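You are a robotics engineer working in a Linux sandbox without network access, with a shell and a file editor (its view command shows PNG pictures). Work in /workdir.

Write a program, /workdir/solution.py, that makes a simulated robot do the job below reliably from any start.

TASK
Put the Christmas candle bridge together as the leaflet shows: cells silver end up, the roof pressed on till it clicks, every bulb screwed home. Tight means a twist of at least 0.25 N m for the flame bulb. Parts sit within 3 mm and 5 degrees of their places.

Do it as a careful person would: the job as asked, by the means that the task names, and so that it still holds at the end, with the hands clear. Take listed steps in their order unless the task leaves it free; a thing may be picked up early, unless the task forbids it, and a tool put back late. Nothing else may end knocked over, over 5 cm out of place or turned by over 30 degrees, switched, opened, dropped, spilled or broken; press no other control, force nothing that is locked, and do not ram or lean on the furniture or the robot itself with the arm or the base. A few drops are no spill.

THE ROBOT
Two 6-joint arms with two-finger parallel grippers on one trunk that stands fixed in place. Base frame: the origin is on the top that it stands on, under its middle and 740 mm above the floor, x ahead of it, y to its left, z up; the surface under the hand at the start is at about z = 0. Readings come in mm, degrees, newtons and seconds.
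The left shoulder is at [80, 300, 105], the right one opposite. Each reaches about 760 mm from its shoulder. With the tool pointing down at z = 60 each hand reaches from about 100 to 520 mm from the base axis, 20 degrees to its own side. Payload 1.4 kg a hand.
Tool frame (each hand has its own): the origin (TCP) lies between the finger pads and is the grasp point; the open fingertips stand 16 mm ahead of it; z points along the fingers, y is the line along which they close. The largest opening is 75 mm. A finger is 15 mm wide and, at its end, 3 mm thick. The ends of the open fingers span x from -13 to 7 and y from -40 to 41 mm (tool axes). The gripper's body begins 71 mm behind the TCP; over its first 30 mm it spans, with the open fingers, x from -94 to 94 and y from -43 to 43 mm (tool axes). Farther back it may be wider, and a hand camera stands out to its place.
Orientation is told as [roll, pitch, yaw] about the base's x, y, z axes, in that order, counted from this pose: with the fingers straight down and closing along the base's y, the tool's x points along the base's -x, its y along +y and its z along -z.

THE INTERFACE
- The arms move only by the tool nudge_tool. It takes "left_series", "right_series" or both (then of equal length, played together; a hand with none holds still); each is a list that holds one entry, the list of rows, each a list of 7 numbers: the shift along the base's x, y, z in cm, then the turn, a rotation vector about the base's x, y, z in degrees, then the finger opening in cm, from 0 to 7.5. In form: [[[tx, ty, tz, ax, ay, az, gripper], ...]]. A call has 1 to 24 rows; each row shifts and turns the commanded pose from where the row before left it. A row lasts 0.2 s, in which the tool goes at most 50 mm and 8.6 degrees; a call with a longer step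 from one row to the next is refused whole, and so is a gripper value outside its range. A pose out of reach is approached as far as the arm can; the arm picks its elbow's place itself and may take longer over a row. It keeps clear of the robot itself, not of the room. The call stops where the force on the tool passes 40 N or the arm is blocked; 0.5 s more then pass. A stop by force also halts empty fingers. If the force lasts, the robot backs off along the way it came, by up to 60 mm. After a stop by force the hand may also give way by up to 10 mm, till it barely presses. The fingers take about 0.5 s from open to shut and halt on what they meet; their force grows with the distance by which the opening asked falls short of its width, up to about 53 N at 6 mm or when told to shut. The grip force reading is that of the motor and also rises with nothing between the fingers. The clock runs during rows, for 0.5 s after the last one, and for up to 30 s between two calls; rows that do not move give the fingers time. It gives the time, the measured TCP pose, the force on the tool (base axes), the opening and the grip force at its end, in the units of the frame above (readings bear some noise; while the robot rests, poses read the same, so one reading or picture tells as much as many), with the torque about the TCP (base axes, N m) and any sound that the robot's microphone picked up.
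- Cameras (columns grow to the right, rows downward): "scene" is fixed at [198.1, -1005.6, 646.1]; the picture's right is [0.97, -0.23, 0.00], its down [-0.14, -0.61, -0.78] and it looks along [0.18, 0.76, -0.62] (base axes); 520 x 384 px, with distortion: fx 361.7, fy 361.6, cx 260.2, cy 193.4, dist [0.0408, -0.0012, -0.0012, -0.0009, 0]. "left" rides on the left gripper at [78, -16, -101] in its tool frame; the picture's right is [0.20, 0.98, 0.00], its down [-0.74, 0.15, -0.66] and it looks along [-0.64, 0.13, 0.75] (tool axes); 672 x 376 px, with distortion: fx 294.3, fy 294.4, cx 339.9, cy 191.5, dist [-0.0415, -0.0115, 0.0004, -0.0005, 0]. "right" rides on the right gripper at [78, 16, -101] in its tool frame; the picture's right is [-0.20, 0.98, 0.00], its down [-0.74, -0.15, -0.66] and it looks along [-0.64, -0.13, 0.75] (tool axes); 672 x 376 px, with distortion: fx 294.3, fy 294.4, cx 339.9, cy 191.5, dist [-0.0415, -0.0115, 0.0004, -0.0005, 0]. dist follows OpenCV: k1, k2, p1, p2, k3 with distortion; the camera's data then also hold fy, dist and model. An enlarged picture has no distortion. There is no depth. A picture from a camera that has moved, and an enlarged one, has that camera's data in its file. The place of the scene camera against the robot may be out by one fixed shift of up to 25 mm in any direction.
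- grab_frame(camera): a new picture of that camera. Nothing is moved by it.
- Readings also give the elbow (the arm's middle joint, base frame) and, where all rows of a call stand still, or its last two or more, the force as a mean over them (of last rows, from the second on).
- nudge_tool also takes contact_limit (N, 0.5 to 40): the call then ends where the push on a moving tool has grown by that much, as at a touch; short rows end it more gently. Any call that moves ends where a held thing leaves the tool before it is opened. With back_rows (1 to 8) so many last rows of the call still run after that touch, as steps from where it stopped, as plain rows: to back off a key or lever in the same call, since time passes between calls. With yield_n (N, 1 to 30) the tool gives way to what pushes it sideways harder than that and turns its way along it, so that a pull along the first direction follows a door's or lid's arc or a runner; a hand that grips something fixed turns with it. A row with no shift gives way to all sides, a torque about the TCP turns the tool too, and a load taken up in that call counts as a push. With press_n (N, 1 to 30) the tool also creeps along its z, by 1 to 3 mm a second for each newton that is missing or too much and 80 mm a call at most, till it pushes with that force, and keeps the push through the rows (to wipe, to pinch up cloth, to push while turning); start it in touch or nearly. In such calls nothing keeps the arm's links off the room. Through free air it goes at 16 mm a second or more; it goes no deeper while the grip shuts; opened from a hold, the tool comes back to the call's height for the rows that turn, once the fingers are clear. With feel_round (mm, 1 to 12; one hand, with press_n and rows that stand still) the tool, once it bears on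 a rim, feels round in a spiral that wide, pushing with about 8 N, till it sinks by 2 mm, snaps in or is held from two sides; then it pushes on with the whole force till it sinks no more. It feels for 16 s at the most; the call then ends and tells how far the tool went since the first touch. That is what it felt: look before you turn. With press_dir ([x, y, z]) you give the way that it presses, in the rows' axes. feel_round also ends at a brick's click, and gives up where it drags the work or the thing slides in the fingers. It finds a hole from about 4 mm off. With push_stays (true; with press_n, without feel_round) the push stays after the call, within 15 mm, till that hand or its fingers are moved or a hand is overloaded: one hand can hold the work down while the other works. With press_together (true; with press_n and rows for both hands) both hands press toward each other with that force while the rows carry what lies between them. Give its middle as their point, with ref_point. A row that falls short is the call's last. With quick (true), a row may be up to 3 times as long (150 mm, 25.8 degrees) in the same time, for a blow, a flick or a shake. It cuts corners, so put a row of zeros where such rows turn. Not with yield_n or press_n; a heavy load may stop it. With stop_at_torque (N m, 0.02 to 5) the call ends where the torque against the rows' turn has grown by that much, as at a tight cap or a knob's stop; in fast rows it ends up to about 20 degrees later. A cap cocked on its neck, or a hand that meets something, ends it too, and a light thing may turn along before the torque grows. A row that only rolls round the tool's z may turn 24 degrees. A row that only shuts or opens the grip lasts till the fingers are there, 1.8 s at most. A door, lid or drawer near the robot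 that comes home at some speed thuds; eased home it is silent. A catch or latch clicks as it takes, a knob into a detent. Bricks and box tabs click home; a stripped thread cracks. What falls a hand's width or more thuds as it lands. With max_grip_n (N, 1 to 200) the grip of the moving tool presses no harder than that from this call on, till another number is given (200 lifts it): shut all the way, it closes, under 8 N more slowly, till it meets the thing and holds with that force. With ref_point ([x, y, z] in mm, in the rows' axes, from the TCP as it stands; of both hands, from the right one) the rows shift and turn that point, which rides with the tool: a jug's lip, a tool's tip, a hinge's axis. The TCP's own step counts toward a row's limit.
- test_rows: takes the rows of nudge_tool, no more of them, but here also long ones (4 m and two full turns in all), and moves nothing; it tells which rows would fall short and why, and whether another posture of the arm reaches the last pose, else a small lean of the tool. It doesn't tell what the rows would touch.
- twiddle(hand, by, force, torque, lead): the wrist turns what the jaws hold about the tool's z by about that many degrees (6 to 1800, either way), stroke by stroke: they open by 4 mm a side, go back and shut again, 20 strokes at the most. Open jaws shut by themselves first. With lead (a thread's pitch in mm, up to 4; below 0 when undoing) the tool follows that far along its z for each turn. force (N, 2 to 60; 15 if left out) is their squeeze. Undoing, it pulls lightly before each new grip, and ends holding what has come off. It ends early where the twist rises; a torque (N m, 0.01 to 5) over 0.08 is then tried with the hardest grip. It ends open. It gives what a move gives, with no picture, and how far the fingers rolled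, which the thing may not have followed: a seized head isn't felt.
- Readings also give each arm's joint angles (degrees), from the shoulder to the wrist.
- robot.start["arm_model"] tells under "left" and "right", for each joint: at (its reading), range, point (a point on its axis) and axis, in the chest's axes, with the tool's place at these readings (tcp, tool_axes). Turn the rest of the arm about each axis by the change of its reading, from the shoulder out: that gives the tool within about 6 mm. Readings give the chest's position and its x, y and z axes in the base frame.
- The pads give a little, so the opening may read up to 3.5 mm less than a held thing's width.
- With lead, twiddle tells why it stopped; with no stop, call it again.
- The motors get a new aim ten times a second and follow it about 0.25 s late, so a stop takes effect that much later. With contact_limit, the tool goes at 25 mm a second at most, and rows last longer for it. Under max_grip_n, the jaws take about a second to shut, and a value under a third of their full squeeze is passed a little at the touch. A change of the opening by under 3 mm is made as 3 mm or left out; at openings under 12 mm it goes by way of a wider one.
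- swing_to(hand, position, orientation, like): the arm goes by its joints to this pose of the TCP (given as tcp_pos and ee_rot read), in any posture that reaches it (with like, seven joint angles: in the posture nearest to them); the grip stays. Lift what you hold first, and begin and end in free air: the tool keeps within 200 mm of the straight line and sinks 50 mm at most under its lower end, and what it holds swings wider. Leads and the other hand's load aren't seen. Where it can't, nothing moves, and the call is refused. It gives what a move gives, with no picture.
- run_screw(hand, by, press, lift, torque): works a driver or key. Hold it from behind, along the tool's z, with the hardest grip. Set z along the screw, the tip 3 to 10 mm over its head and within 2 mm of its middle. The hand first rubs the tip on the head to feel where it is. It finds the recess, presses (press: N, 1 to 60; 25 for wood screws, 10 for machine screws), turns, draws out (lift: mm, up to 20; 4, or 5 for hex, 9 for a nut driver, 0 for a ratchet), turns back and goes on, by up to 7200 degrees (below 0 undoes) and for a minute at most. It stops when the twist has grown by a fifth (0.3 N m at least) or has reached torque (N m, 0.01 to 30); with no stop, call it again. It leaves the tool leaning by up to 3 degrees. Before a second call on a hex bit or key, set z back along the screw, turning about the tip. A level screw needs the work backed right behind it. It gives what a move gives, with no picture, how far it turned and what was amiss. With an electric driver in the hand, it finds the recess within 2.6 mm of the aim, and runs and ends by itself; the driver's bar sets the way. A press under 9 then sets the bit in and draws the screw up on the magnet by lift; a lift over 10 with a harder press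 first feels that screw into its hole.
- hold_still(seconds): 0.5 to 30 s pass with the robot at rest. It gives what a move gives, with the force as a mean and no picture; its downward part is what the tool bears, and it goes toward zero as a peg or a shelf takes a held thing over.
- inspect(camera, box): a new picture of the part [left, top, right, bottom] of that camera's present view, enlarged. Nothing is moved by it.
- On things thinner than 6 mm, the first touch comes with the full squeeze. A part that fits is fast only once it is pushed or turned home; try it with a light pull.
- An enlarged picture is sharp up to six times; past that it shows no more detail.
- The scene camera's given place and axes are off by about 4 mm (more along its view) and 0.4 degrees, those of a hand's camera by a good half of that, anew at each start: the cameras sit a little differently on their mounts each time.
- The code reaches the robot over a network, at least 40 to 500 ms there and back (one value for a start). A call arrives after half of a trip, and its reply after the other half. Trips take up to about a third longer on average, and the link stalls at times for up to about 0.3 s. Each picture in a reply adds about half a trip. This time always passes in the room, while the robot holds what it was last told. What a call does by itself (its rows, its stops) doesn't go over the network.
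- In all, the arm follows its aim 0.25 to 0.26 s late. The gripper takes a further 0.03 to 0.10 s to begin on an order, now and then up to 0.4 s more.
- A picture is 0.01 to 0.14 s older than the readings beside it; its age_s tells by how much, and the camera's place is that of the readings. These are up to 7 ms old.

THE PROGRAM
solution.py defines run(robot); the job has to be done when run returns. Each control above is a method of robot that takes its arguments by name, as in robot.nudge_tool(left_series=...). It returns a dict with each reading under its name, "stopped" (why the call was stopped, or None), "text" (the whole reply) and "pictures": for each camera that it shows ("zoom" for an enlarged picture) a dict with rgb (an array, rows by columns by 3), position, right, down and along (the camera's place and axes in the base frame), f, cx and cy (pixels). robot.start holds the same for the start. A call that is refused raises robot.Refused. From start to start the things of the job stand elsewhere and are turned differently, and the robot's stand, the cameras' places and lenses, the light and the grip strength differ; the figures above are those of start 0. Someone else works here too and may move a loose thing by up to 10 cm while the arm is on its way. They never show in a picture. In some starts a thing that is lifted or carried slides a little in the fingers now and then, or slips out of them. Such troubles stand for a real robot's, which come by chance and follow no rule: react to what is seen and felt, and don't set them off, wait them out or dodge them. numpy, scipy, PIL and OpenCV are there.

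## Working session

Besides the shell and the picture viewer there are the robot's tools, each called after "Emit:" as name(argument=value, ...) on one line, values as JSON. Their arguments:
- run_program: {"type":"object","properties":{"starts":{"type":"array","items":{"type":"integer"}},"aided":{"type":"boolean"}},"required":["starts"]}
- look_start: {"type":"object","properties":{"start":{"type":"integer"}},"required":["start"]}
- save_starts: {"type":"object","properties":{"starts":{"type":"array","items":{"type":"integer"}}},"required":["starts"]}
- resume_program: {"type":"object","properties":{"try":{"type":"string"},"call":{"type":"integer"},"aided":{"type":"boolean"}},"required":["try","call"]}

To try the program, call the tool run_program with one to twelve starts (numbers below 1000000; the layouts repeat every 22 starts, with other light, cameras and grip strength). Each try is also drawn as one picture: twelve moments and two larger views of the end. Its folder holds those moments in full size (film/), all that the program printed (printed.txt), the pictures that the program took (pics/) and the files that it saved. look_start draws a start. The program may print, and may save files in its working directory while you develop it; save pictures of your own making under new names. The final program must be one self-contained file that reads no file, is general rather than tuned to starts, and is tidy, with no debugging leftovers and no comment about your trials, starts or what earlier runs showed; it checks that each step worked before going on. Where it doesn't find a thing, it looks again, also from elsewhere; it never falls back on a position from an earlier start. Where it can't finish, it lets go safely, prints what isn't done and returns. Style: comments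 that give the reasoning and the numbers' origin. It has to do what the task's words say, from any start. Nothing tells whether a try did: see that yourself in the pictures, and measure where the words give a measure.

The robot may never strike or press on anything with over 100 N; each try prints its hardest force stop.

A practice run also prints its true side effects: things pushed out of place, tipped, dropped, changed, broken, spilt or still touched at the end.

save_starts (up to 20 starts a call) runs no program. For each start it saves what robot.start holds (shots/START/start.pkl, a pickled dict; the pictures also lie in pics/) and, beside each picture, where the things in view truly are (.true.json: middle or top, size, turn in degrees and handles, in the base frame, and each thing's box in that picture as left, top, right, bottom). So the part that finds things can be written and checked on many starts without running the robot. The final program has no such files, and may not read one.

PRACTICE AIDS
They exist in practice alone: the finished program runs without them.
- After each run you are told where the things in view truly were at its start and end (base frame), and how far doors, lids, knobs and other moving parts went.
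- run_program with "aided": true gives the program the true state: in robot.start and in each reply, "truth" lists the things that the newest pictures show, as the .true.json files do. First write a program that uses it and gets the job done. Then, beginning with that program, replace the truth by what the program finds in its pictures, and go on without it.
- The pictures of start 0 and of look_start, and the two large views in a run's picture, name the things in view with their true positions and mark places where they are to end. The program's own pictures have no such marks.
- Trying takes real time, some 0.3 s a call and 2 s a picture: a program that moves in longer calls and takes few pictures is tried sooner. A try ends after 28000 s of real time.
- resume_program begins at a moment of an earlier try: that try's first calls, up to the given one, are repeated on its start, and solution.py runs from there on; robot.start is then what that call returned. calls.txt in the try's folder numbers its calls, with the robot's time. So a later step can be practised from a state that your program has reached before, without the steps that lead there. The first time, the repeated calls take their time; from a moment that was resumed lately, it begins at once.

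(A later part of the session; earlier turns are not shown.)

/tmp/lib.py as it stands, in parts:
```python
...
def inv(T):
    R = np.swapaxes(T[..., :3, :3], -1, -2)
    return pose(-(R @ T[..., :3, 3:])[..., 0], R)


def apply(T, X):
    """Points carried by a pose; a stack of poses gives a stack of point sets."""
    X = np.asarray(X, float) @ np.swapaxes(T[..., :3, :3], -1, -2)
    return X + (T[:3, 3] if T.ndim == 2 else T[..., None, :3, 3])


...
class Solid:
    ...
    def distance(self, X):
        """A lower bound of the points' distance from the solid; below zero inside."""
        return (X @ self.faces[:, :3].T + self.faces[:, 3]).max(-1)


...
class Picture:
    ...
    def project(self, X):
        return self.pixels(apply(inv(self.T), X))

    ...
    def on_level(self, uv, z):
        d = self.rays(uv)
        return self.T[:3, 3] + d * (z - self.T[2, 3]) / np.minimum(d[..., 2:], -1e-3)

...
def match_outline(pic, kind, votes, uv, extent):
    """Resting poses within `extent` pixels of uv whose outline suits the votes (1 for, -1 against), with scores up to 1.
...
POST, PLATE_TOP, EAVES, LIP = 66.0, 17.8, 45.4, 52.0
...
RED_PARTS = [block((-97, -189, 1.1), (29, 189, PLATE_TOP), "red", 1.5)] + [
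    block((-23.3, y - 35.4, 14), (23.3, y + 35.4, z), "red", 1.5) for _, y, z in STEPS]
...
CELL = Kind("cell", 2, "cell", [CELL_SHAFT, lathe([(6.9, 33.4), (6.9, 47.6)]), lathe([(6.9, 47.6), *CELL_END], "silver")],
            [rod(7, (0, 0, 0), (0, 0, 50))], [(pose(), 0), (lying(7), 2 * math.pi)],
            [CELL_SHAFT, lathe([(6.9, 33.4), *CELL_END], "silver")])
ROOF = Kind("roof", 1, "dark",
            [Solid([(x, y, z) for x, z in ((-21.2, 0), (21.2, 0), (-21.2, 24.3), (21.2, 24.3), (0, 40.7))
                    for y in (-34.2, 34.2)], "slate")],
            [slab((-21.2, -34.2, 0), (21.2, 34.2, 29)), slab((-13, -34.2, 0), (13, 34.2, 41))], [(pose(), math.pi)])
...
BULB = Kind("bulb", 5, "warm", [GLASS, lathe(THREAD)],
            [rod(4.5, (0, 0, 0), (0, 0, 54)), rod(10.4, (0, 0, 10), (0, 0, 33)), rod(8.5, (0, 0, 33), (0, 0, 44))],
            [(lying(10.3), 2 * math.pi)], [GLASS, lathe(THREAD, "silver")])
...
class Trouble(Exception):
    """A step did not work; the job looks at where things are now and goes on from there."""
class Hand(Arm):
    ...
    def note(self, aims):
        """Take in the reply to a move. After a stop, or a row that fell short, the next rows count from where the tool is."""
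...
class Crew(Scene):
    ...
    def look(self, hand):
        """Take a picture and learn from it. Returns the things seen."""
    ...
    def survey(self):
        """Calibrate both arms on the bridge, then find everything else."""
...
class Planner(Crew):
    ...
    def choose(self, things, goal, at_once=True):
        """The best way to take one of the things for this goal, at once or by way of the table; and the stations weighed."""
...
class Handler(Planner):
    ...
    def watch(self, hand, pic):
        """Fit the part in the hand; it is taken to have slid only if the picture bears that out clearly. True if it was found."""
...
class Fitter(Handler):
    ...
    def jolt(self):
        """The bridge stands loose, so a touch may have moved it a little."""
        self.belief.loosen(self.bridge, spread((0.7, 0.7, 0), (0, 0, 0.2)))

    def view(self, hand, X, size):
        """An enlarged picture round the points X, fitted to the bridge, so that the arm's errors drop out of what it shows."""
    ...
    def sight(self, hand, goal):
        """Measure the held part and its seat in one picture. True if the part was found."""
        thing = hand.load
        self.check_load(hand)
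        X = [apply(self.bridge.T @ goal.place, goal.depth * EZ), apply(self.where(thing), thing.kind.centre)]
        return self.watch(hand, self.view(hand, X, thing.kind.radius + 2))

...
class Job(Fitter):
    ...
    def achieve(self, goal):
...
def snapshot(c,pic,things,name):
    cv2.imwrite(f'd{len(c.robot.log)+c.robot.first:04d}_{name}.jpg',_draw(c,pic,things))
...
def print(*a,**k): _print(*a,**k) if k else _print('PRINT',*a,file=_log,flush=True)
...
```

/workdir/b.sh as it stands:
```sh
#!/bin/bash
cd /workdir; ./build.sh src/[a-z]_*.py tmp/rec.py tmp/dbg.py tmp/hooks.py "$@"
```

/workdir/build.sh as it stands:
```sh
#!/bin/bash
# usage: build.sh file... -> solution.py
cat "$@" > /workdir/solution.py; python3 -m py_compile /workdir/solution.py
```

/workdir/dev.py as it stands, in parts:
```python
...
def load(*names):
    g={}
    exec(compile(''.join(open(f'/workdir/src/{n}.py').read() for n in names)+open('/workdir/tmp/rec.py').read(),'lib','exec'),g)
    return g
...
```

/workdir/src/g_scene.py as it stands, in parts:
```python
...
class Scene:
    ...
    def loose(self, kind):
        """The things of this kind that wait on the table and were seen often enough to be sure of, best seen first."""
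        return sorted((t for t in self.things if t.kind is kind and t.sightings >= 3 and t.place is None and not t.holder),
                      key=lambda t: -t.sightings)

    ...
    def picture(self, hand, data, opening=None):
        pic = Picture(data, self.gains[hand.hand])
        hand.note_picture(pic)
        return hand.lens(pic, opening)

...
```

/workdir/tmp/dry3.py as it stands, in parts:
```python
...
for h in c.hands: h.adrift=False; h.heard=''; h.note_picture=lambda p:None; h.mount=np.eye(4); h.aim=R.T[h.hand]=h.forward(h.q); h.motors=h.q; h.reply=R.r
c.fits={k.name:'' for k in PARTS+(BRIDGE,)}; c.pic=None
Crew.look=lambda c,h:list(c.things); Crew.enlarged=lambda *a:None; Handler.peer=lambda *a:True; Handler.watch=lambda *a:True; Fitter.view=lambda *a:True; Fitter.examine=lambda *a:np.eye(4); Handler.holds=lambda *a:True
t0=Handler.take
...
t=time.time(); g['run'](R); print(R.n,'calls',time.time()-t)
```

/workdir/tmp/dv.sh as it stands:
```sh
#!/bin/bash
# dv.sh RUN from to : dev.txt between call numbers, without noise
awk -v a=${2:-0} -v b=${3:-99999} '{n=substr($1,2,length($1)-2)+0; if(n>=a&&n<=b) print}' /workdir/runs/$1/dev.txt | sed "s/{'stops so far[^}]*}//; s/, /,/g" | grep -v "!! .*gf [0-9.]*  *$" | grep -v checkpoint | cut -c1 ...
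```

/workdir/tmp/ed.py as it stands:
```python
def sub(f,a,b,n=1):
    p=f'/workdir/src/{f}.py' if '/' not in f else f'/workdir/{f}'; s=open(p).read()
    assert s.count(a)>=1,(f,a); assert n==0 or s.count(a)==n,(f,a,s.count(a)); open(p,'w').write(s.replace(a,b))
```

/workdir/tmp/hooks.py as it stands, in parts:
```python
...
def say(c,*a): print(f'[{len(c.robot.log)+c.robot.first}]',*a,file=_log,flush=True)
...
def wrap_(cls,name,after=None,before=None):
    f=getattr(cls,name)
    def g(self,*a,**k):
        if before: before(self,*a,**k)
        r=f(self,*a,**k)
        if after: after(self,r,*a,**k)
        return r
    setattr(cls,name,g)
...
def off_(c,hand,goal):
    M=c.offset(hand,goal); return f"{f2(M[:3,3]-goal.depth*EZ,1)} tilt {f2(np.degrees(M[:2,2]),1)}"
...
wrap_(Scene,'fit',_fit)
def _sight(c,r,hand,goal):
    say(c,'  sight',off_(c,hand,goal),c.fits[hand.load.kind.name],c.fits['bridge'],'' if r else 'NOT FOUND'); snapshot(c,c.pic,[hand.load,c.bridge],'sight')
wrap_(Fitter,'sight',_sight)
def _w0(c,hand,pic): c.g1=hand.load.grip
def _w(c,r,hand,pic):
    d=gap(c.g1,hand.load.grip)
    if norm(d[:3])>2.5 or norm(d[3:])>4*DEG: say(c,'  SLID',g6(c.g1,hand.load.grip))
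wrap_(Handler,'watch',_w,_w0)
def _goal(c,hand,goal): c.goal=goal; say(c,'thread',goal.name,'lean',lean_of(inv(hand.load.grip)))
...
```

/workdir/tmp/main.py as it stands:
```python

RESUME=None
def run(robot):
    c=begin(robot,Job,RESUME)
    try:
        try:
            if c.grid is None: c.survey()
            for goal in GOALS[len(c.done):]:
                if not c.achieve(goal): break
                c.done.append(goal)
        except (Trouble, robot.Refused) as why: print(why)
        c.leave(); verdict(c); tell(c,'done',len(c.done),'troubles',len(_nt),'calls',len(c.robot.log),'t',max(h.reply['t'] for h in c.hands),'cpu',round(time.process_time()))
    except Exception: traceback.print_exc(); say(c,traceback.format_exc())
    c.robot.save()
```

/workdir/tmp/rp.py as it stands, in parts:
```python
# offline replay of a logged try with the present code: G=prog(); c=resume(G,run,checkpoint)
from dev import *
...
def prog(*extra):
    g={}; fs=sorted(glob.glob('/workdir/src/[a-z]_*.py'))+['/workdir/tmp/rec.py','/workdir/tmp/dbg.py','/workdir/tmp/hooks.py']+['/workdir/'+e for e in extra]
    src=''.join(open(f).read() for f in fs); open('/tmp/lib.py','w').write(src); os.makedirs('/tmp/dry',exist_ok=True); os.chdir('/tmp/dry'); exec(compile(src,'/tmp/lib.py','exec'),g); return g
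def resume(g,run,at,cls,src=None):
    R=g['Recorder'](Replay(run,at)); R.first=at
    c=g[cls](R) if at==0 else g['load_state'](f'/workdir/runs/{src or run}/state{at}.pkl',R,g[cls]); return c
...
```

View /workdir/tmp/a.png

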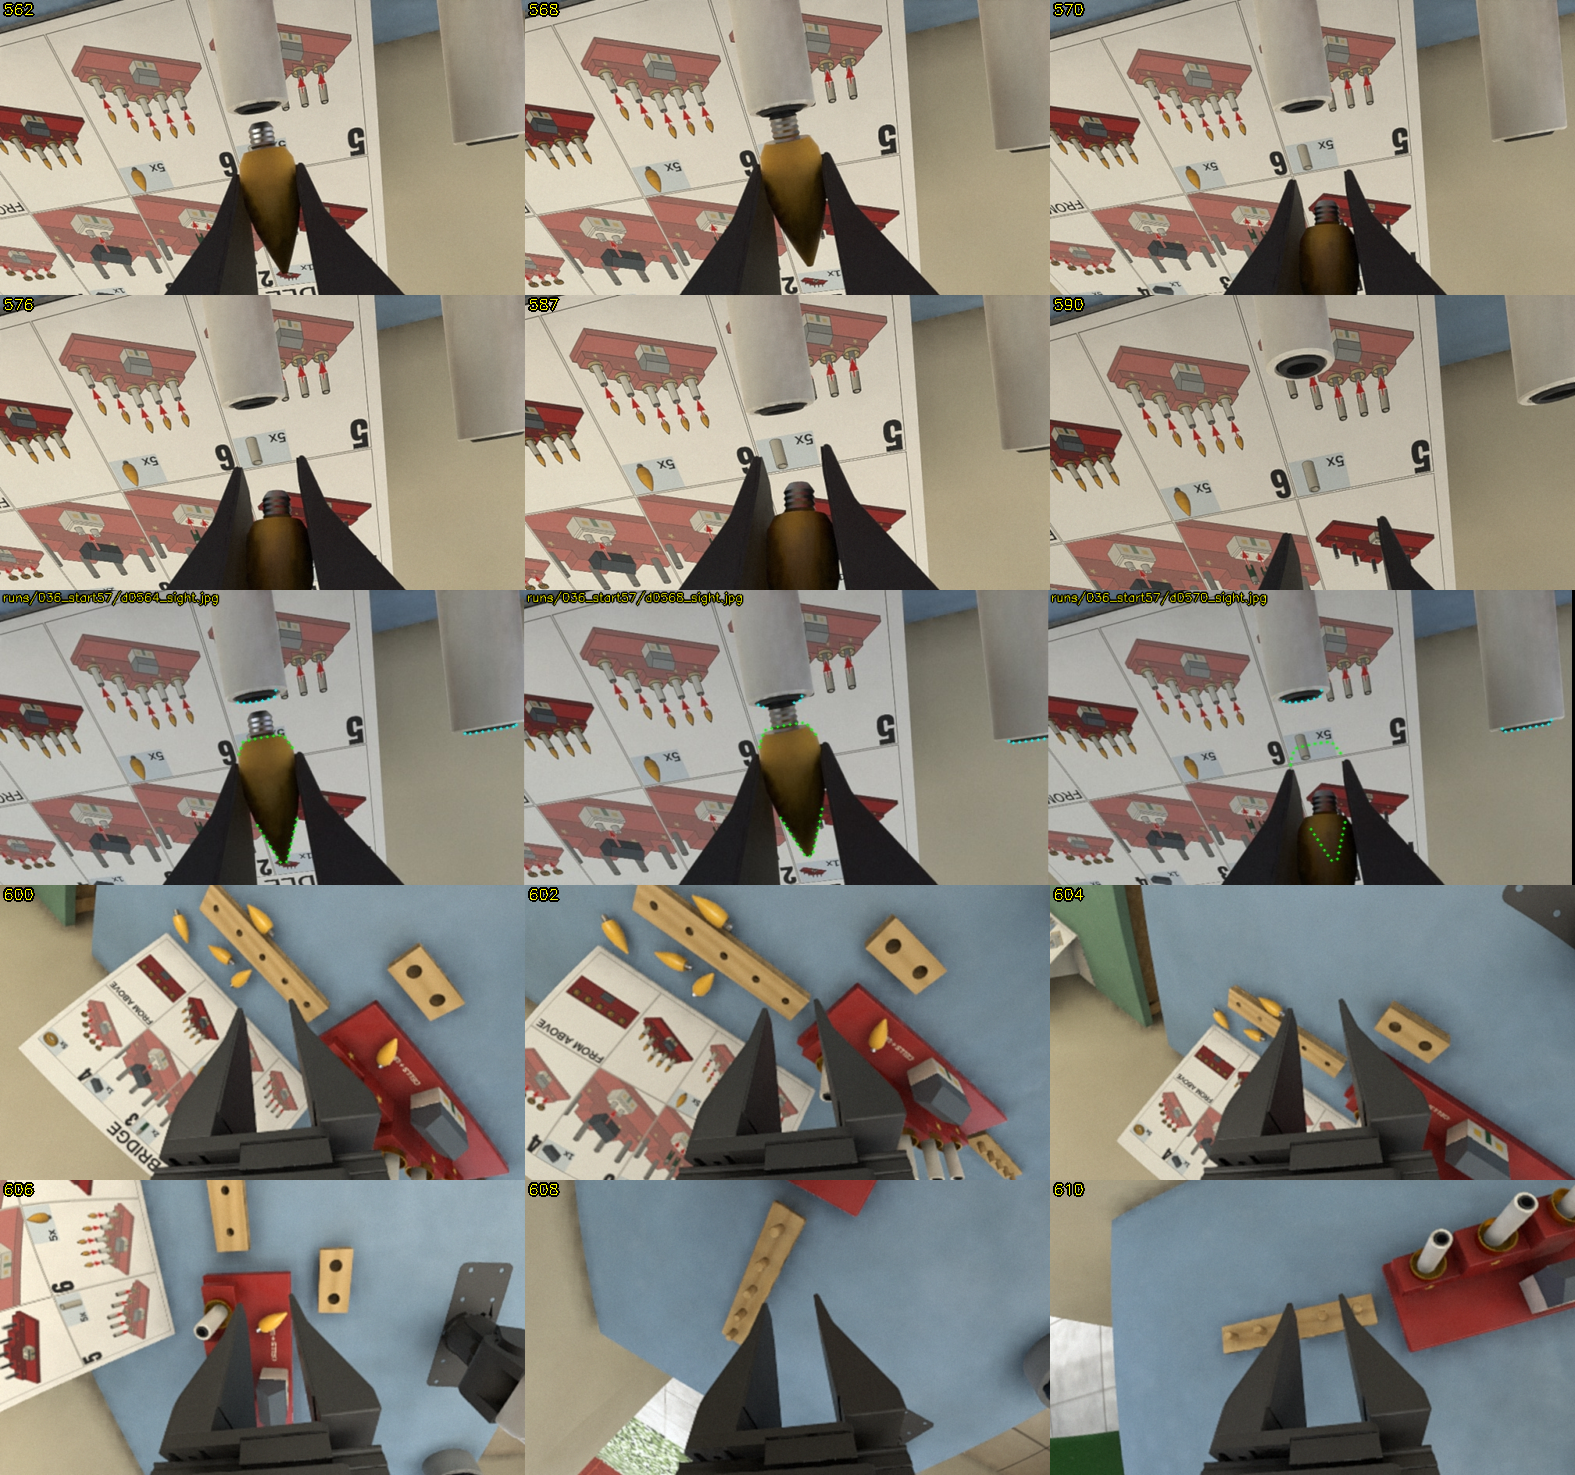

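```bash
cd /workdir && cat > tmp/nf.py <<'EOF'
import glob,re,sys
for f in sorted(glob.glob('runs/03[1-9]_*/dev.txt')+glob.glob('runs/0[4-9]*/dev.txt')):
    cur='';seq='';at=0
    def flush():
        if 'X' in seq: print(f.split('/')[1],at,cur,seq)
    for l in open(f):
        if '] thread' in l: flush(); cur=l.split('thread')[1].strip(); seq=''; at=l.split(']')[0][1:]
        elif '  sight' in l: seq+='X' if 'NOT FOUND' in l else '.'
        elif '  swing' in l: seq+='s' if seq[-1:]!='s' else ''
        elif '  press' in l and seq: seq+='P'
        elif 'TROUBLE' in l: seq+='T'
        elif 'examine' in l and seq and seq[-1] not in 'eN': seq+='N' if 'NONE' in l else 'e'; flush(); seq=''
    flush()
EOF
python3 tmp/nf.py; W=150 tmp/dv.sh 036_start85 1270 1330
```

```text
031_start45 62 cell 1 lean 2 ......s.PXe
031_start55 151 dish 1 lean 9 ....s.PXe
031_start56 86 cell 2 lean 2 ....s.PXe
031_start61 670 sleeve 2 lean 26 .......s.s.....X.s.s...sXs.......s.s....s.s.s.s...s.s...s.s.TPTT
033_start73 222 dish 2 lean 12 ....sXPXXXXsXPXPXPXPe
033_start73 268 dish 4 lean 20 ......s.s......sXP.P.P.Pe
033_start73 324 dish 3 lean 40 XTP
033_start84 67 cell 1 lean 8 .........sPXe
034_start71 158 dish 1 lean 10 .........s.s..s.s..s.PXe
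034_start74 340 dish 3 lean 40 .XXXXXXXs.s..s.s........s.s...s.s...s.s.........s.s.TP
035_start75 235 dish 4 lean 39 XTP
035_start80 120 cell 2 lean 10 ....sPXe
036_start57 546 bulb 1 lean 55 .....s.s..s.sXXXXXXXXsXN
036_start85 276 dish 2 lean 35 .........sXPXPXPXPe
036_start85 674 sleeve 3 lean 53 .........s.s...sP.P.PXPe
[1270]   twist -37 F[-1.8,-1.5,8.3] M[0.03,0.09,0.49] gap 19.8 gf 34.1  
[1273]   examine bulb 4 113/113 58/71 [-0.6,0.2,0.4] [-0.1,0.0] bridge [3.4,-5.4,-0.6]
[1275] == bulb 3
[1275] choose bulb 3 1 cost 5.7 stations
[1275] take bulb right [468.0,-331.0,10.0] tilt 90 lean -95 w 20.6
[1280]   astray [-4.2,-0.4,6.1,-0.4,0.6,0.2] F[3.7,2.4,14.9] M[0.19,0.28,-0.09] gap 33.0 gf 0.5  
[1280] TROUBLE the right hand was stopped: it ended far from its aim ['attempt','fetch','take','straight']
[1281]   astray [4.2,-1.3,-3.8,-0.1,-0.5,-0.2] F[2.4,0.3,-0.9] M[-0.03,-0.02,-0.03] gap 33.0 gf 0.0  
[1281] search (array([ 450.62821312,-349.89813287,  32.67858111]),) {'least': 1,'most': 6}
[1283] searched cell:0 roof:0 dish:0 sleeve:0 bulb:1 bulb strip:1 peg strip:1 cell block:1
[1283] == bulb 3
[1283] choose bulb 3 1 cost 9.5 stations
[1283] take bulb right [468.0,-331.0,10.0] tilt 90 lean -100 w 20.6
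[1287]   astray [-3.5,0.5,5.1,0.1,0.0,-0.1] F[4.9,2.9,13.8] M[0.21,0.23,-0.06] gap 33.0 gf 0.1  
[1289] TROUBLE the right hand does not get to its place ['attempt','fetch','take','settle']
[1290] search (array([ 450.9996351 ,-348.03771845,  28.61139387]),) {'least': 1,'most': 6}
[1293] searched cell:0 roof:0 dish:0 sleeve:0 bulb:1 bulb strip:1 peg strip:1 cell block:1
[1293] == bulb 3
[1293] choose bulb 3 1 cost 12.8 stations
[1293] take bulb right [468.0,-331.0,10.0] tilt 90 lean -85 w 20.6
[1298]   astray [-4.6,1.4,6.2,0.3,-0.1,-0.0] F[1.9,0.8,18.4] M[0.22,0.4,-0.05] gap 33.0 gf 0.5  
[1298] TROUBLE the right hand was stopped: it ended far from its aim ['attempt','fetch','take','straight']
[1299]   astray [3.1,-0.5,-6.1,-0.0,-0.7,-0.1] F[-0.4,-0.1,-1.6] M[0.01,-0.03,-0.01] gap 33.0 gf 0.0  
[1299] search (array([ 449.24403559,-349.25170438,  32.97114663]),) {'least': 1,'most': 6}
[1300]   astray [1.0,-2.5,-3.7,0.8,-0.4,-0.0] F[1.8,0.2,1.3] M[0.05,-0.04,-0.04] gap 33.0 gf 0.0  
[1306] searched cell:0 roof:0 dish:0 sleeve:0 bulb:1 bulb strip:1 peg strip:1 cell block:1
[1306] == bulb 3
[1306] choose bulb 3 1 cost 9.1 stations
[1306] take bulb right [468.0,-331.0,10.0] tilt 87 lean -50 w 20.6
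[1315]   taken [1.6,0.1,-0.3,-0.0,2.5,-0.6] 40/45 F[0.1,-0.9,-1.6] M[0.0,-0.02,0.06] gap 19.8 gf 16.8  
[1315] lay [137.0,14.0,19.0]
[1320]   press 3 (7,) 9.2  F[0.1,-1.1,5.7] M[-0.06,-0.01,-0.01] gap 19.8 gf 16.6  
[1323] choose bulb 3 1 cost 0.0 
[1323] take bulb right [108.0,29.0,12.0] tilt 91 lean 55 w 20.6
```

```bash
cd /workdir && cat > tmp/e4.py <<'EOF'
from ed import sub
sub('k_fit','''    def sight(self, hand, goal):
        """Measure the held part and its seat in one picture. True if the part was found."""
''','''    def sight(self, hand, goal, may_hide=False):
        """Measure the held part and its seat in one picture. Unless the seat may hide it, the part has to be found."""
''')
sub('k_fit','''        return self.watch(hand, self.view(hand, X, thing.kind.radius + 2))
''','''        if not self.watch(hand, self.view(hand, X, thing.kind.radius + 2)) and not may_hide:
            raise Trouble(f"the {thing.kind.name} has shifted in the fingers")
''')
sub('k_fit','''            if not self.sight(hand, goal):
                break
            slid,''','''            self.sight(hand, goal)
            slid,''')
sub('k_fit','''the others may have tipped unfelt
            self.sight(hand, goal)
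''','''the others may have tipped unfelt
            self.sight(hand, goal, may_hide=goal.kind is not BULB)
''')
sub('k_fit','''4, 24)))
        self.jolt()
        self.sight(hand, goal)
''','''4, 24)))
        self.jolt()
        self.sight(hand, goal, may_hide=True)
''')
sub('b_track','''def match_outline(pic, kind, votes, uv, extent):
    """Resting poses within `extent` pixels of uv whose outline suits the votes (1 for, -1 against), with scores up to 1.
''','''def match_outline(pic, kind, votes, uv, extent, level=0.0):
    """Rests on this level, within `extent` pixels of uv, whose outline suits the votes (1 for, -1 against), with scores up to 1.
''')
sub('b_track','''        X = pic.on_level(uv, centre[2])
        for yaw''','''        X = pic.on_level(uv, centre[2] + level)
        for yaw''')
sub('b_track','view.on_level(view.project(X) + corner - (u, v), centre[2]) - X)','view.on_level(view.project(X) + corner - (u, v), X[2]) - X)')
sub('g_scene','''    def snap(self, thing):
''','''    def level(self, X):
        """The height of what a part at X lies on: the table, or the bridge's plate if it has fallen there."""
        x, y, _ = apply(inv(self.bridge.T), X)
        return PLATE_TOP * (RED_PARTS[0].distance(np.array([x, y, PLATE_TOP / 2])) < 0)

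    def snap(self, thing):
''')
sub('g_scene','drop = T[2, 3] - rest[2, 3]\n','drop = T[2, 3] - rest[2, 3] - self.level(centre)\n')
sub('g_scene','''                    matches = [(score, k, T) for k in fitting for T, score in match_outline(pic, k, votes, uv, max(w, h) / 2)]
''','''                    matches = [(score, k, T) for k in fitting
                               for T, score in match_outline(pic, k, votes, uv, max(w, h) / 2, self.level(X))]
''')
sub('g_scene','''("dark", [ROOF], None), ("green", [CELL], ("green",)),
''','''("green", [CELL], ("green",)),
                                    ("dark", [ROOF], ("slate", "dark", "white", "silver", "green", "yellow", "wood", None)),
''')
EOF
./py tmp/e4.py; grep -n "def explained" -A8 src/g_scene.py; grep -n "explained(" src/*.py | cut -c1-170
python3 - <<'EOF'
import re
s=open('/workdir/tmp/hooks.py').read()
old=s[s.index('def _sight('):s.index('def _w0(')]
new='''def _sight(c,r,hand,goal,**k):
    say(c,'  sight',off_(c,hand,goal),c.fits[hand.load.kind.name],c.fits['bridge'],'' if c.watched else 'NOT FOUND'); snapshot(c,c.pic,[hand.load,c.bridge],'sight')
wrap_(Fitter,'sight',_sight)
'''
s=s.replace(old,new).replace("def _w(c,r,hand,pic):\n","def _w(c,r,hand,pic):\n    c.watched=r\n    if not r: say(c,'  watch failed',c.fits[hand.load.kind.name]); snapshot(c,c.pic,[hand.load],'watchfail')\n")
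open('/workdir/tmp/hooks.py','w').write(s)
s=open('/workdir/tmp/dry3.py').read().replace("c.pic=None\n","c.pic=None; c.watched=True\n"); open('/workdir/tmp/dry3.py','w').write(s)
EOF
cat > tmp/r38.py <<'EOF'
from rp import *
G=prog(); c=resume(G,'036_start57',1244,'Job'); G['_C'][:]=[c]
P=[v for v in c.robot.__dict__.values() if isinstance(v,Replay)][0]
while P.n+P.first<1300:
    n,k,r,_=P.D['log'][P.n]
    hand=[h for h in c.hands if h.hand==k.get('camera') or h.hand+'_series' in k][0]
    if n=='grab_frame':
        c.look(hand); print(P.n,[(t.kind.name,t.sightings,G['f2'](G['apply'](t.T,t.kind.centre),1),round(np.degrees(np.arccos(t.T[2,2])))) for t in c.things if t.place is None and t.kind in G['PARTS']])
    else: hand.reply=getattr(c.robot,n)(); hand.note([])
r=c.choose(c.loose(G['BULB']),G['GOALS'][17]); print(r[0][0],r[0][1].hand,r[0][3].width,G['lean_of'](G['inv'](r[0][4])@r[0][5]))
print([ (t['name'],t['centre']) for t in P.D['log'][-3][2].get('truth',[]) if 'bulb' in t['name']])
EOF
./py tmp/r38.py
```

```text
124:    def explained(self, pic, missed=(), colours=None):
125-        """The pixels on known things, or on their pieces of these colours."""
126-        mask = pic.blank()
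127-        for thing in self.things:
128-            if thing not in missed:
129-                pic.paint(mask, [s for s in thing.kind.pieces if not colours or s.colour in colours], self.where(thing))
130-        return pic.grown(mask, 2) > 0
131-
132-    def discover(self, hand, pic, missed):
src/g_scene.py:124:    def explained(self, pic, missed=(), colours=None):
src/g_scene.py:145:            patches = pic.shades[shade] & ~self.explained(pic, missed, alike) & (pic.covered == 0)
src/g_scene.py:146:            votes = np.where(patches, 1, np.where(self.explained(pic, missed) | (pic.covered > 0), -0.2, -1)).astype(np.float32)
src/h_crew.py:155:        odd = pic.grown(pic.grown(~(pic.shades["table"] | self.explained(pic)), -1), 10)
1247 [('bulb', 1, [346.8, -333.2, 30.1], 86)]
1249 [('bulb', 1, [346.7, -333.2, 30.1], 86)]
1252 [('bulb', 1, [346.7, -333.2, 30.1], 86)]
1254 [('bulb', 1, [346.7, -333.2, 30.1], 86)]
1256 [('bulb', 1, [346.8, -333.2, 30.1], 86)]
1258 [('bulb', 1, [346.8, -333.1, 30.1], 86)]
1260 [('bulb', 1, [346.8, -333.1, 30.1], 86)]
1263 [('bulb', 2, [346.9, -333.4, 29.0], 89)]
1265 [('bulb', 2, [346.9, -333.4, 29.1], 88)]
1267 [('bulb', 2, [346.9, -333.4, 29.1], 88)]
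1269 [('bulb', 2, [346.8, -333.4, 29.0], 88)]
1272 [('bulb', 2, [346.9, -333.4, 29.0], 88)]
1274 [('bulb', 2, [346.9, -333.4, 29.0], 88)]
1276 [('bulb', 2, [346.9, -333.4, 29.0], 88)]
1278 [('bulb', 2, [346.9, -333.4, 29.0], 88)]
1280 [('bulb', 3, [346.7, -333.6, 28.3], 90)]
1283 [('bulb', 3, [346.7, -333.6, 28.3], 90)]
1285 [('bulb', 3, [346.7, -333.6, 28.3], 90)]
1287 [('bulb', 4, [346.7, -333.5, 28.4], 90)]
1289 [('bulb', 4, [346.6, -333.5, 28.4], 90)]
1291 [('bulb', 4, [346.7, -333.5, 28.4], 90)]
1293 [('bulb', 4, [346.7, -333.5, 28.4], 90)]
1295 [('bulb', 4, [346.7, -333.5, 28.4], 90)]
1297 [('bulb', 4, [346.7, -333.5, 28.4], 90)]
1300 [('bulb', 4, [346.7, -333.6, 28.4], 90)]
4.392487405530728 right 20.6 -45
[]
```

```bash
cd /workdir && cat > tmp/r39.py <<'EOF'
# replay whole tries passively? here: the survey and the first goals, listing every thing that is ever added
from rp import *
for run in sys.argv[1:]:
    G=prog(); c=resume(G,run,0,'Job'); G['_C'][:]=[c]; added=[]
    add=G['Scene'].add
    def a(s,kind,T):
        added.append((kind.name,int(T[2,3]))); return add(s,kind,T)
    G['Scene'].add=a; G['snapshot']=lambda *a:None; G['checkpoint']=lambda c:None; c.robot.save=lambda **k:None
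    try:
        c.survey()
        for goal in G['GOALS']:
            if not c.achieve(goal): break
            c.done.append(goal)
    except End as e: print(repr(e))
    print(run,len(c.robot.log),'done',len(c.done),'roofs',[z for n,z in added if n=='roof'],'added',len(added),'high',[(n,z) for n,z in added if z>16],flush=True)
EOF
(./py tmp/r39.py 036_start82 035_start96 > tmp/o1.txt 2>&1 &  ./py tmp/r39.py 036_start87 035_start75 > tmp/o2.txt 2>&1; wait); cat tmp/o1.txt tmp/o2.txt; cat tmp/rec.py | head -70
```

```text
End('call 166: nudge_tool instead of grab_frame')
036_start82 165 done 3 roofs [0] added 22 high []
035_start96 1377 done 18 roofs [0] added 24 high []
End('call 558: nudge_tool instead of grab_frame')
036_start87 557 done 13 roofs [0, 0] added 31 high []
035_start75 1271 done 18 roofs [0] added 27 high []

# ---- development only: records every call with its reply
import pickle, time, traceback
class Recorder:
    def __init__(s, robot): s.robot=robot; s.start=robot.start; s.Refused=robot.Refused; s.log=[]; s.truth={}; s.take(robot.start)
    def take(s,r):
        for t in r.get('truth',[]): s.truth[t['name'],tuple(t['centre'])]=t
    def __getattr__(s,name):
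        def f(**k):
            r=getattr(s.robot,name)(**k); s.take(r); s.log.append((name,k,{**{a:b for a,b in r.items() if a!='truth'},'pictures':{c:{a:b for a,b in p.items() if a!='rgb'} for c,p in r.get('pictures',{}).items()}},s.state() if r.get('pictures') else None)); return r
        return f
    def state(s): return None
    def save(s,**k): pickle.dump(dict(**k,first=s.__dict__.get('first',0),start=s.start,log=s.log,truth=s.truth),open('log.pkl','wb'))
class _P(pickle.Pickler):
    def persistent_id(s,o):
        if isinstance(o,Kind): return ('kind',o.name)
        if isinstance(o,Recorder) or type(o).__name__=='Dummy': return ('robot',)
        if isinstance(o,type) and globals().get(o.__name__) is o: return ('class',o.__name__)
        if 'Hold' in globals() and isinstance(o,Hold): return ('hold',)+[(k.name,i) for k in HOLDS for i,h in enumerate(HOLDS[k]) if h is o][0]
        if 'Goal' in globals() and isinstance(o,Goal): return ('goal',o.name)
def dump_state(c,path):
    album,c.album=c.album,[]; shots=c.__dict__.pop('shots',None); per,c.perches=c.perches,{h:p[:1500].astype(np.float32) for h,p in c.perches.items()}
    with open(path,'wb') as f: _P(f).dump(c)
    c.album=album; c.perches=per
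    if shots: c.shots=shots
def load_state(path,robot,cls=None):
    kinds={k.name:k for k in PARTS+HOLDERS+(BRIDGE,LEAFLET)}
    class U(pickle.Unpickler):
        def persistent_load(s,p):
            return {'kind':lambda:kinds[p[1]],'robot':lambda:robot,'class':lambda:globals()[p[1]],'hold':lambda:HOLDS[kinds[p[1]]][p[2]],'goal':lambda:[g for g in GOALS if g.name==p[1]][0]}[p[0]]()
    c=U(open(path,'rb')).load()
    if cls: c.__class__=cls
    c.__dict__.setdefault('mishaps',[])
    for h in c.hands: h.__dict__.setdefault('barred',False)
    c.perches={h:p.astype(float) for h,p in c.perches.items()}
    return c
```

```bash
cd /workdir && sed "s/^RESUME=None/RESUME=('036_start57',1244)/" tmp/main.py > tmp/mainr.py && ./b.sh tmp/mainr.py && grep -n "def begin" -A12 tmp/dbg.py
```

```text
16:def begin(robot,cls,resume=None):
17-    R=Recorder(robot); R.first=0
18-    if resume is None or robot.start['t']==0: c=cls(R)
19-    else:
20-        R.first=resume[1]; c=load_state(f'/workdir/runs/{resume[0]}/state{resume[1]}.pkl',R,cls)
21-    R.state=lambda:{h.hand:h.q for h in c.hands}
22-    return c
```

Emit:
resume_program(try="036_start57", call=1244, aided=true)

```text
start 57: the program ran to its end; ended at 2048 s after 141 calls; force stops 0; side effects: none; picture: runs/037_start57/film.png
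truly, at the start (base frame, mm): drip dish middle [286.0, 222.0, 6.0], turned -165.0 degrees; candle sleeve middle [437.0, 329.0, 31.0], turned -153.0 degrees; drip dish middle [478.0, 341.0, 6.0], turned 158.0 degrees; candle sleeve middle [488.0, -27.0, 31.0], turned -12.0 degrees; drip dish middle [202.0, 72.0, 6.0], turned -54.0 degrees; candle sleeve middle [376.0, 314.0, 10.0], turned 65.0 degrees; drip dish middle [518.0, -142.0, 6.0], turned 126.0 degrees; candle sleeve middle [191.0, 111.0, 10.0], turned -92.0 degrees; drip dish middle [189.0, -4.0, 6.0], turned -1.0 degrees; candle sleeve middle [330.0, 146.0, 10.0], turned -98.0 degrees; green cell middle [225.0, -225.0, 25.0], turned -178.0 degrees; green cell middle [216.0, -479.0, 25.0], turned -22.0 degrees; flame bulb middle [467.0, -684.0, 10.0], turned 53.0 degrees; flame bulb middle [356.0, -580.0, 10.0], turned -93.0 degrees; flame bulb middle [453.0, -552.0, 10.0], turned 170.0 degrees; flame bulb middle [209.0, -547.0, 10.0], turned 136.0 degrees
truly, at the end (base frame, mm): drip dish middle [414.0, -130.0, 70.0], turned 131.0 degrees; candle sleeve middle [416.0, -58.0, 74.0], turned 168.0 degrees; drip dish middle [415.0, -202.0, 94.0], turned -101.0 degrees; candle sleeve middle [413.0, -346.0, 74.0], turned -6.0 degrees; drip dish middle [414.0, -58.0, 46.0], turned -73.0 degrees; candle sleeve middle [415.0, -202.0, 122.0], turned 50.0 degrees; drip dish middle [414.0, -274.0, 70.0], turned 16.0 degrees; candle sleeve middle [415.0, -274.0, 98.0], turned 48.0 degrees; drip dish middle [413.0, -346.0, 46.0], turned -167.0 degrees; candle sleeve middle [415.0, -130.0, 98.0], turned 79.0 degrees; flame bulb middle [414.0, -274.0, 148.0], turned 48.0 degrees; flame bulb middle [415.0, -130.0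, 148.0], turned -15.0 degrees; flame bulb middle [415.0, -58.0, 124.0], turned -90.0 degrees; flame bulb middle [414.0, -202.0, 172.0], turned -55.0 degrees; flame bulb middle [414.0, -346.0, 124.0], turned 12.0 degrees; cottage roof middle [344.0, -202.0, 67.0], turned 90.0 degrees
VERDICT ['green cell []']
done 18 troubles 0 calls 141 t 2046.8 cpu 9
```

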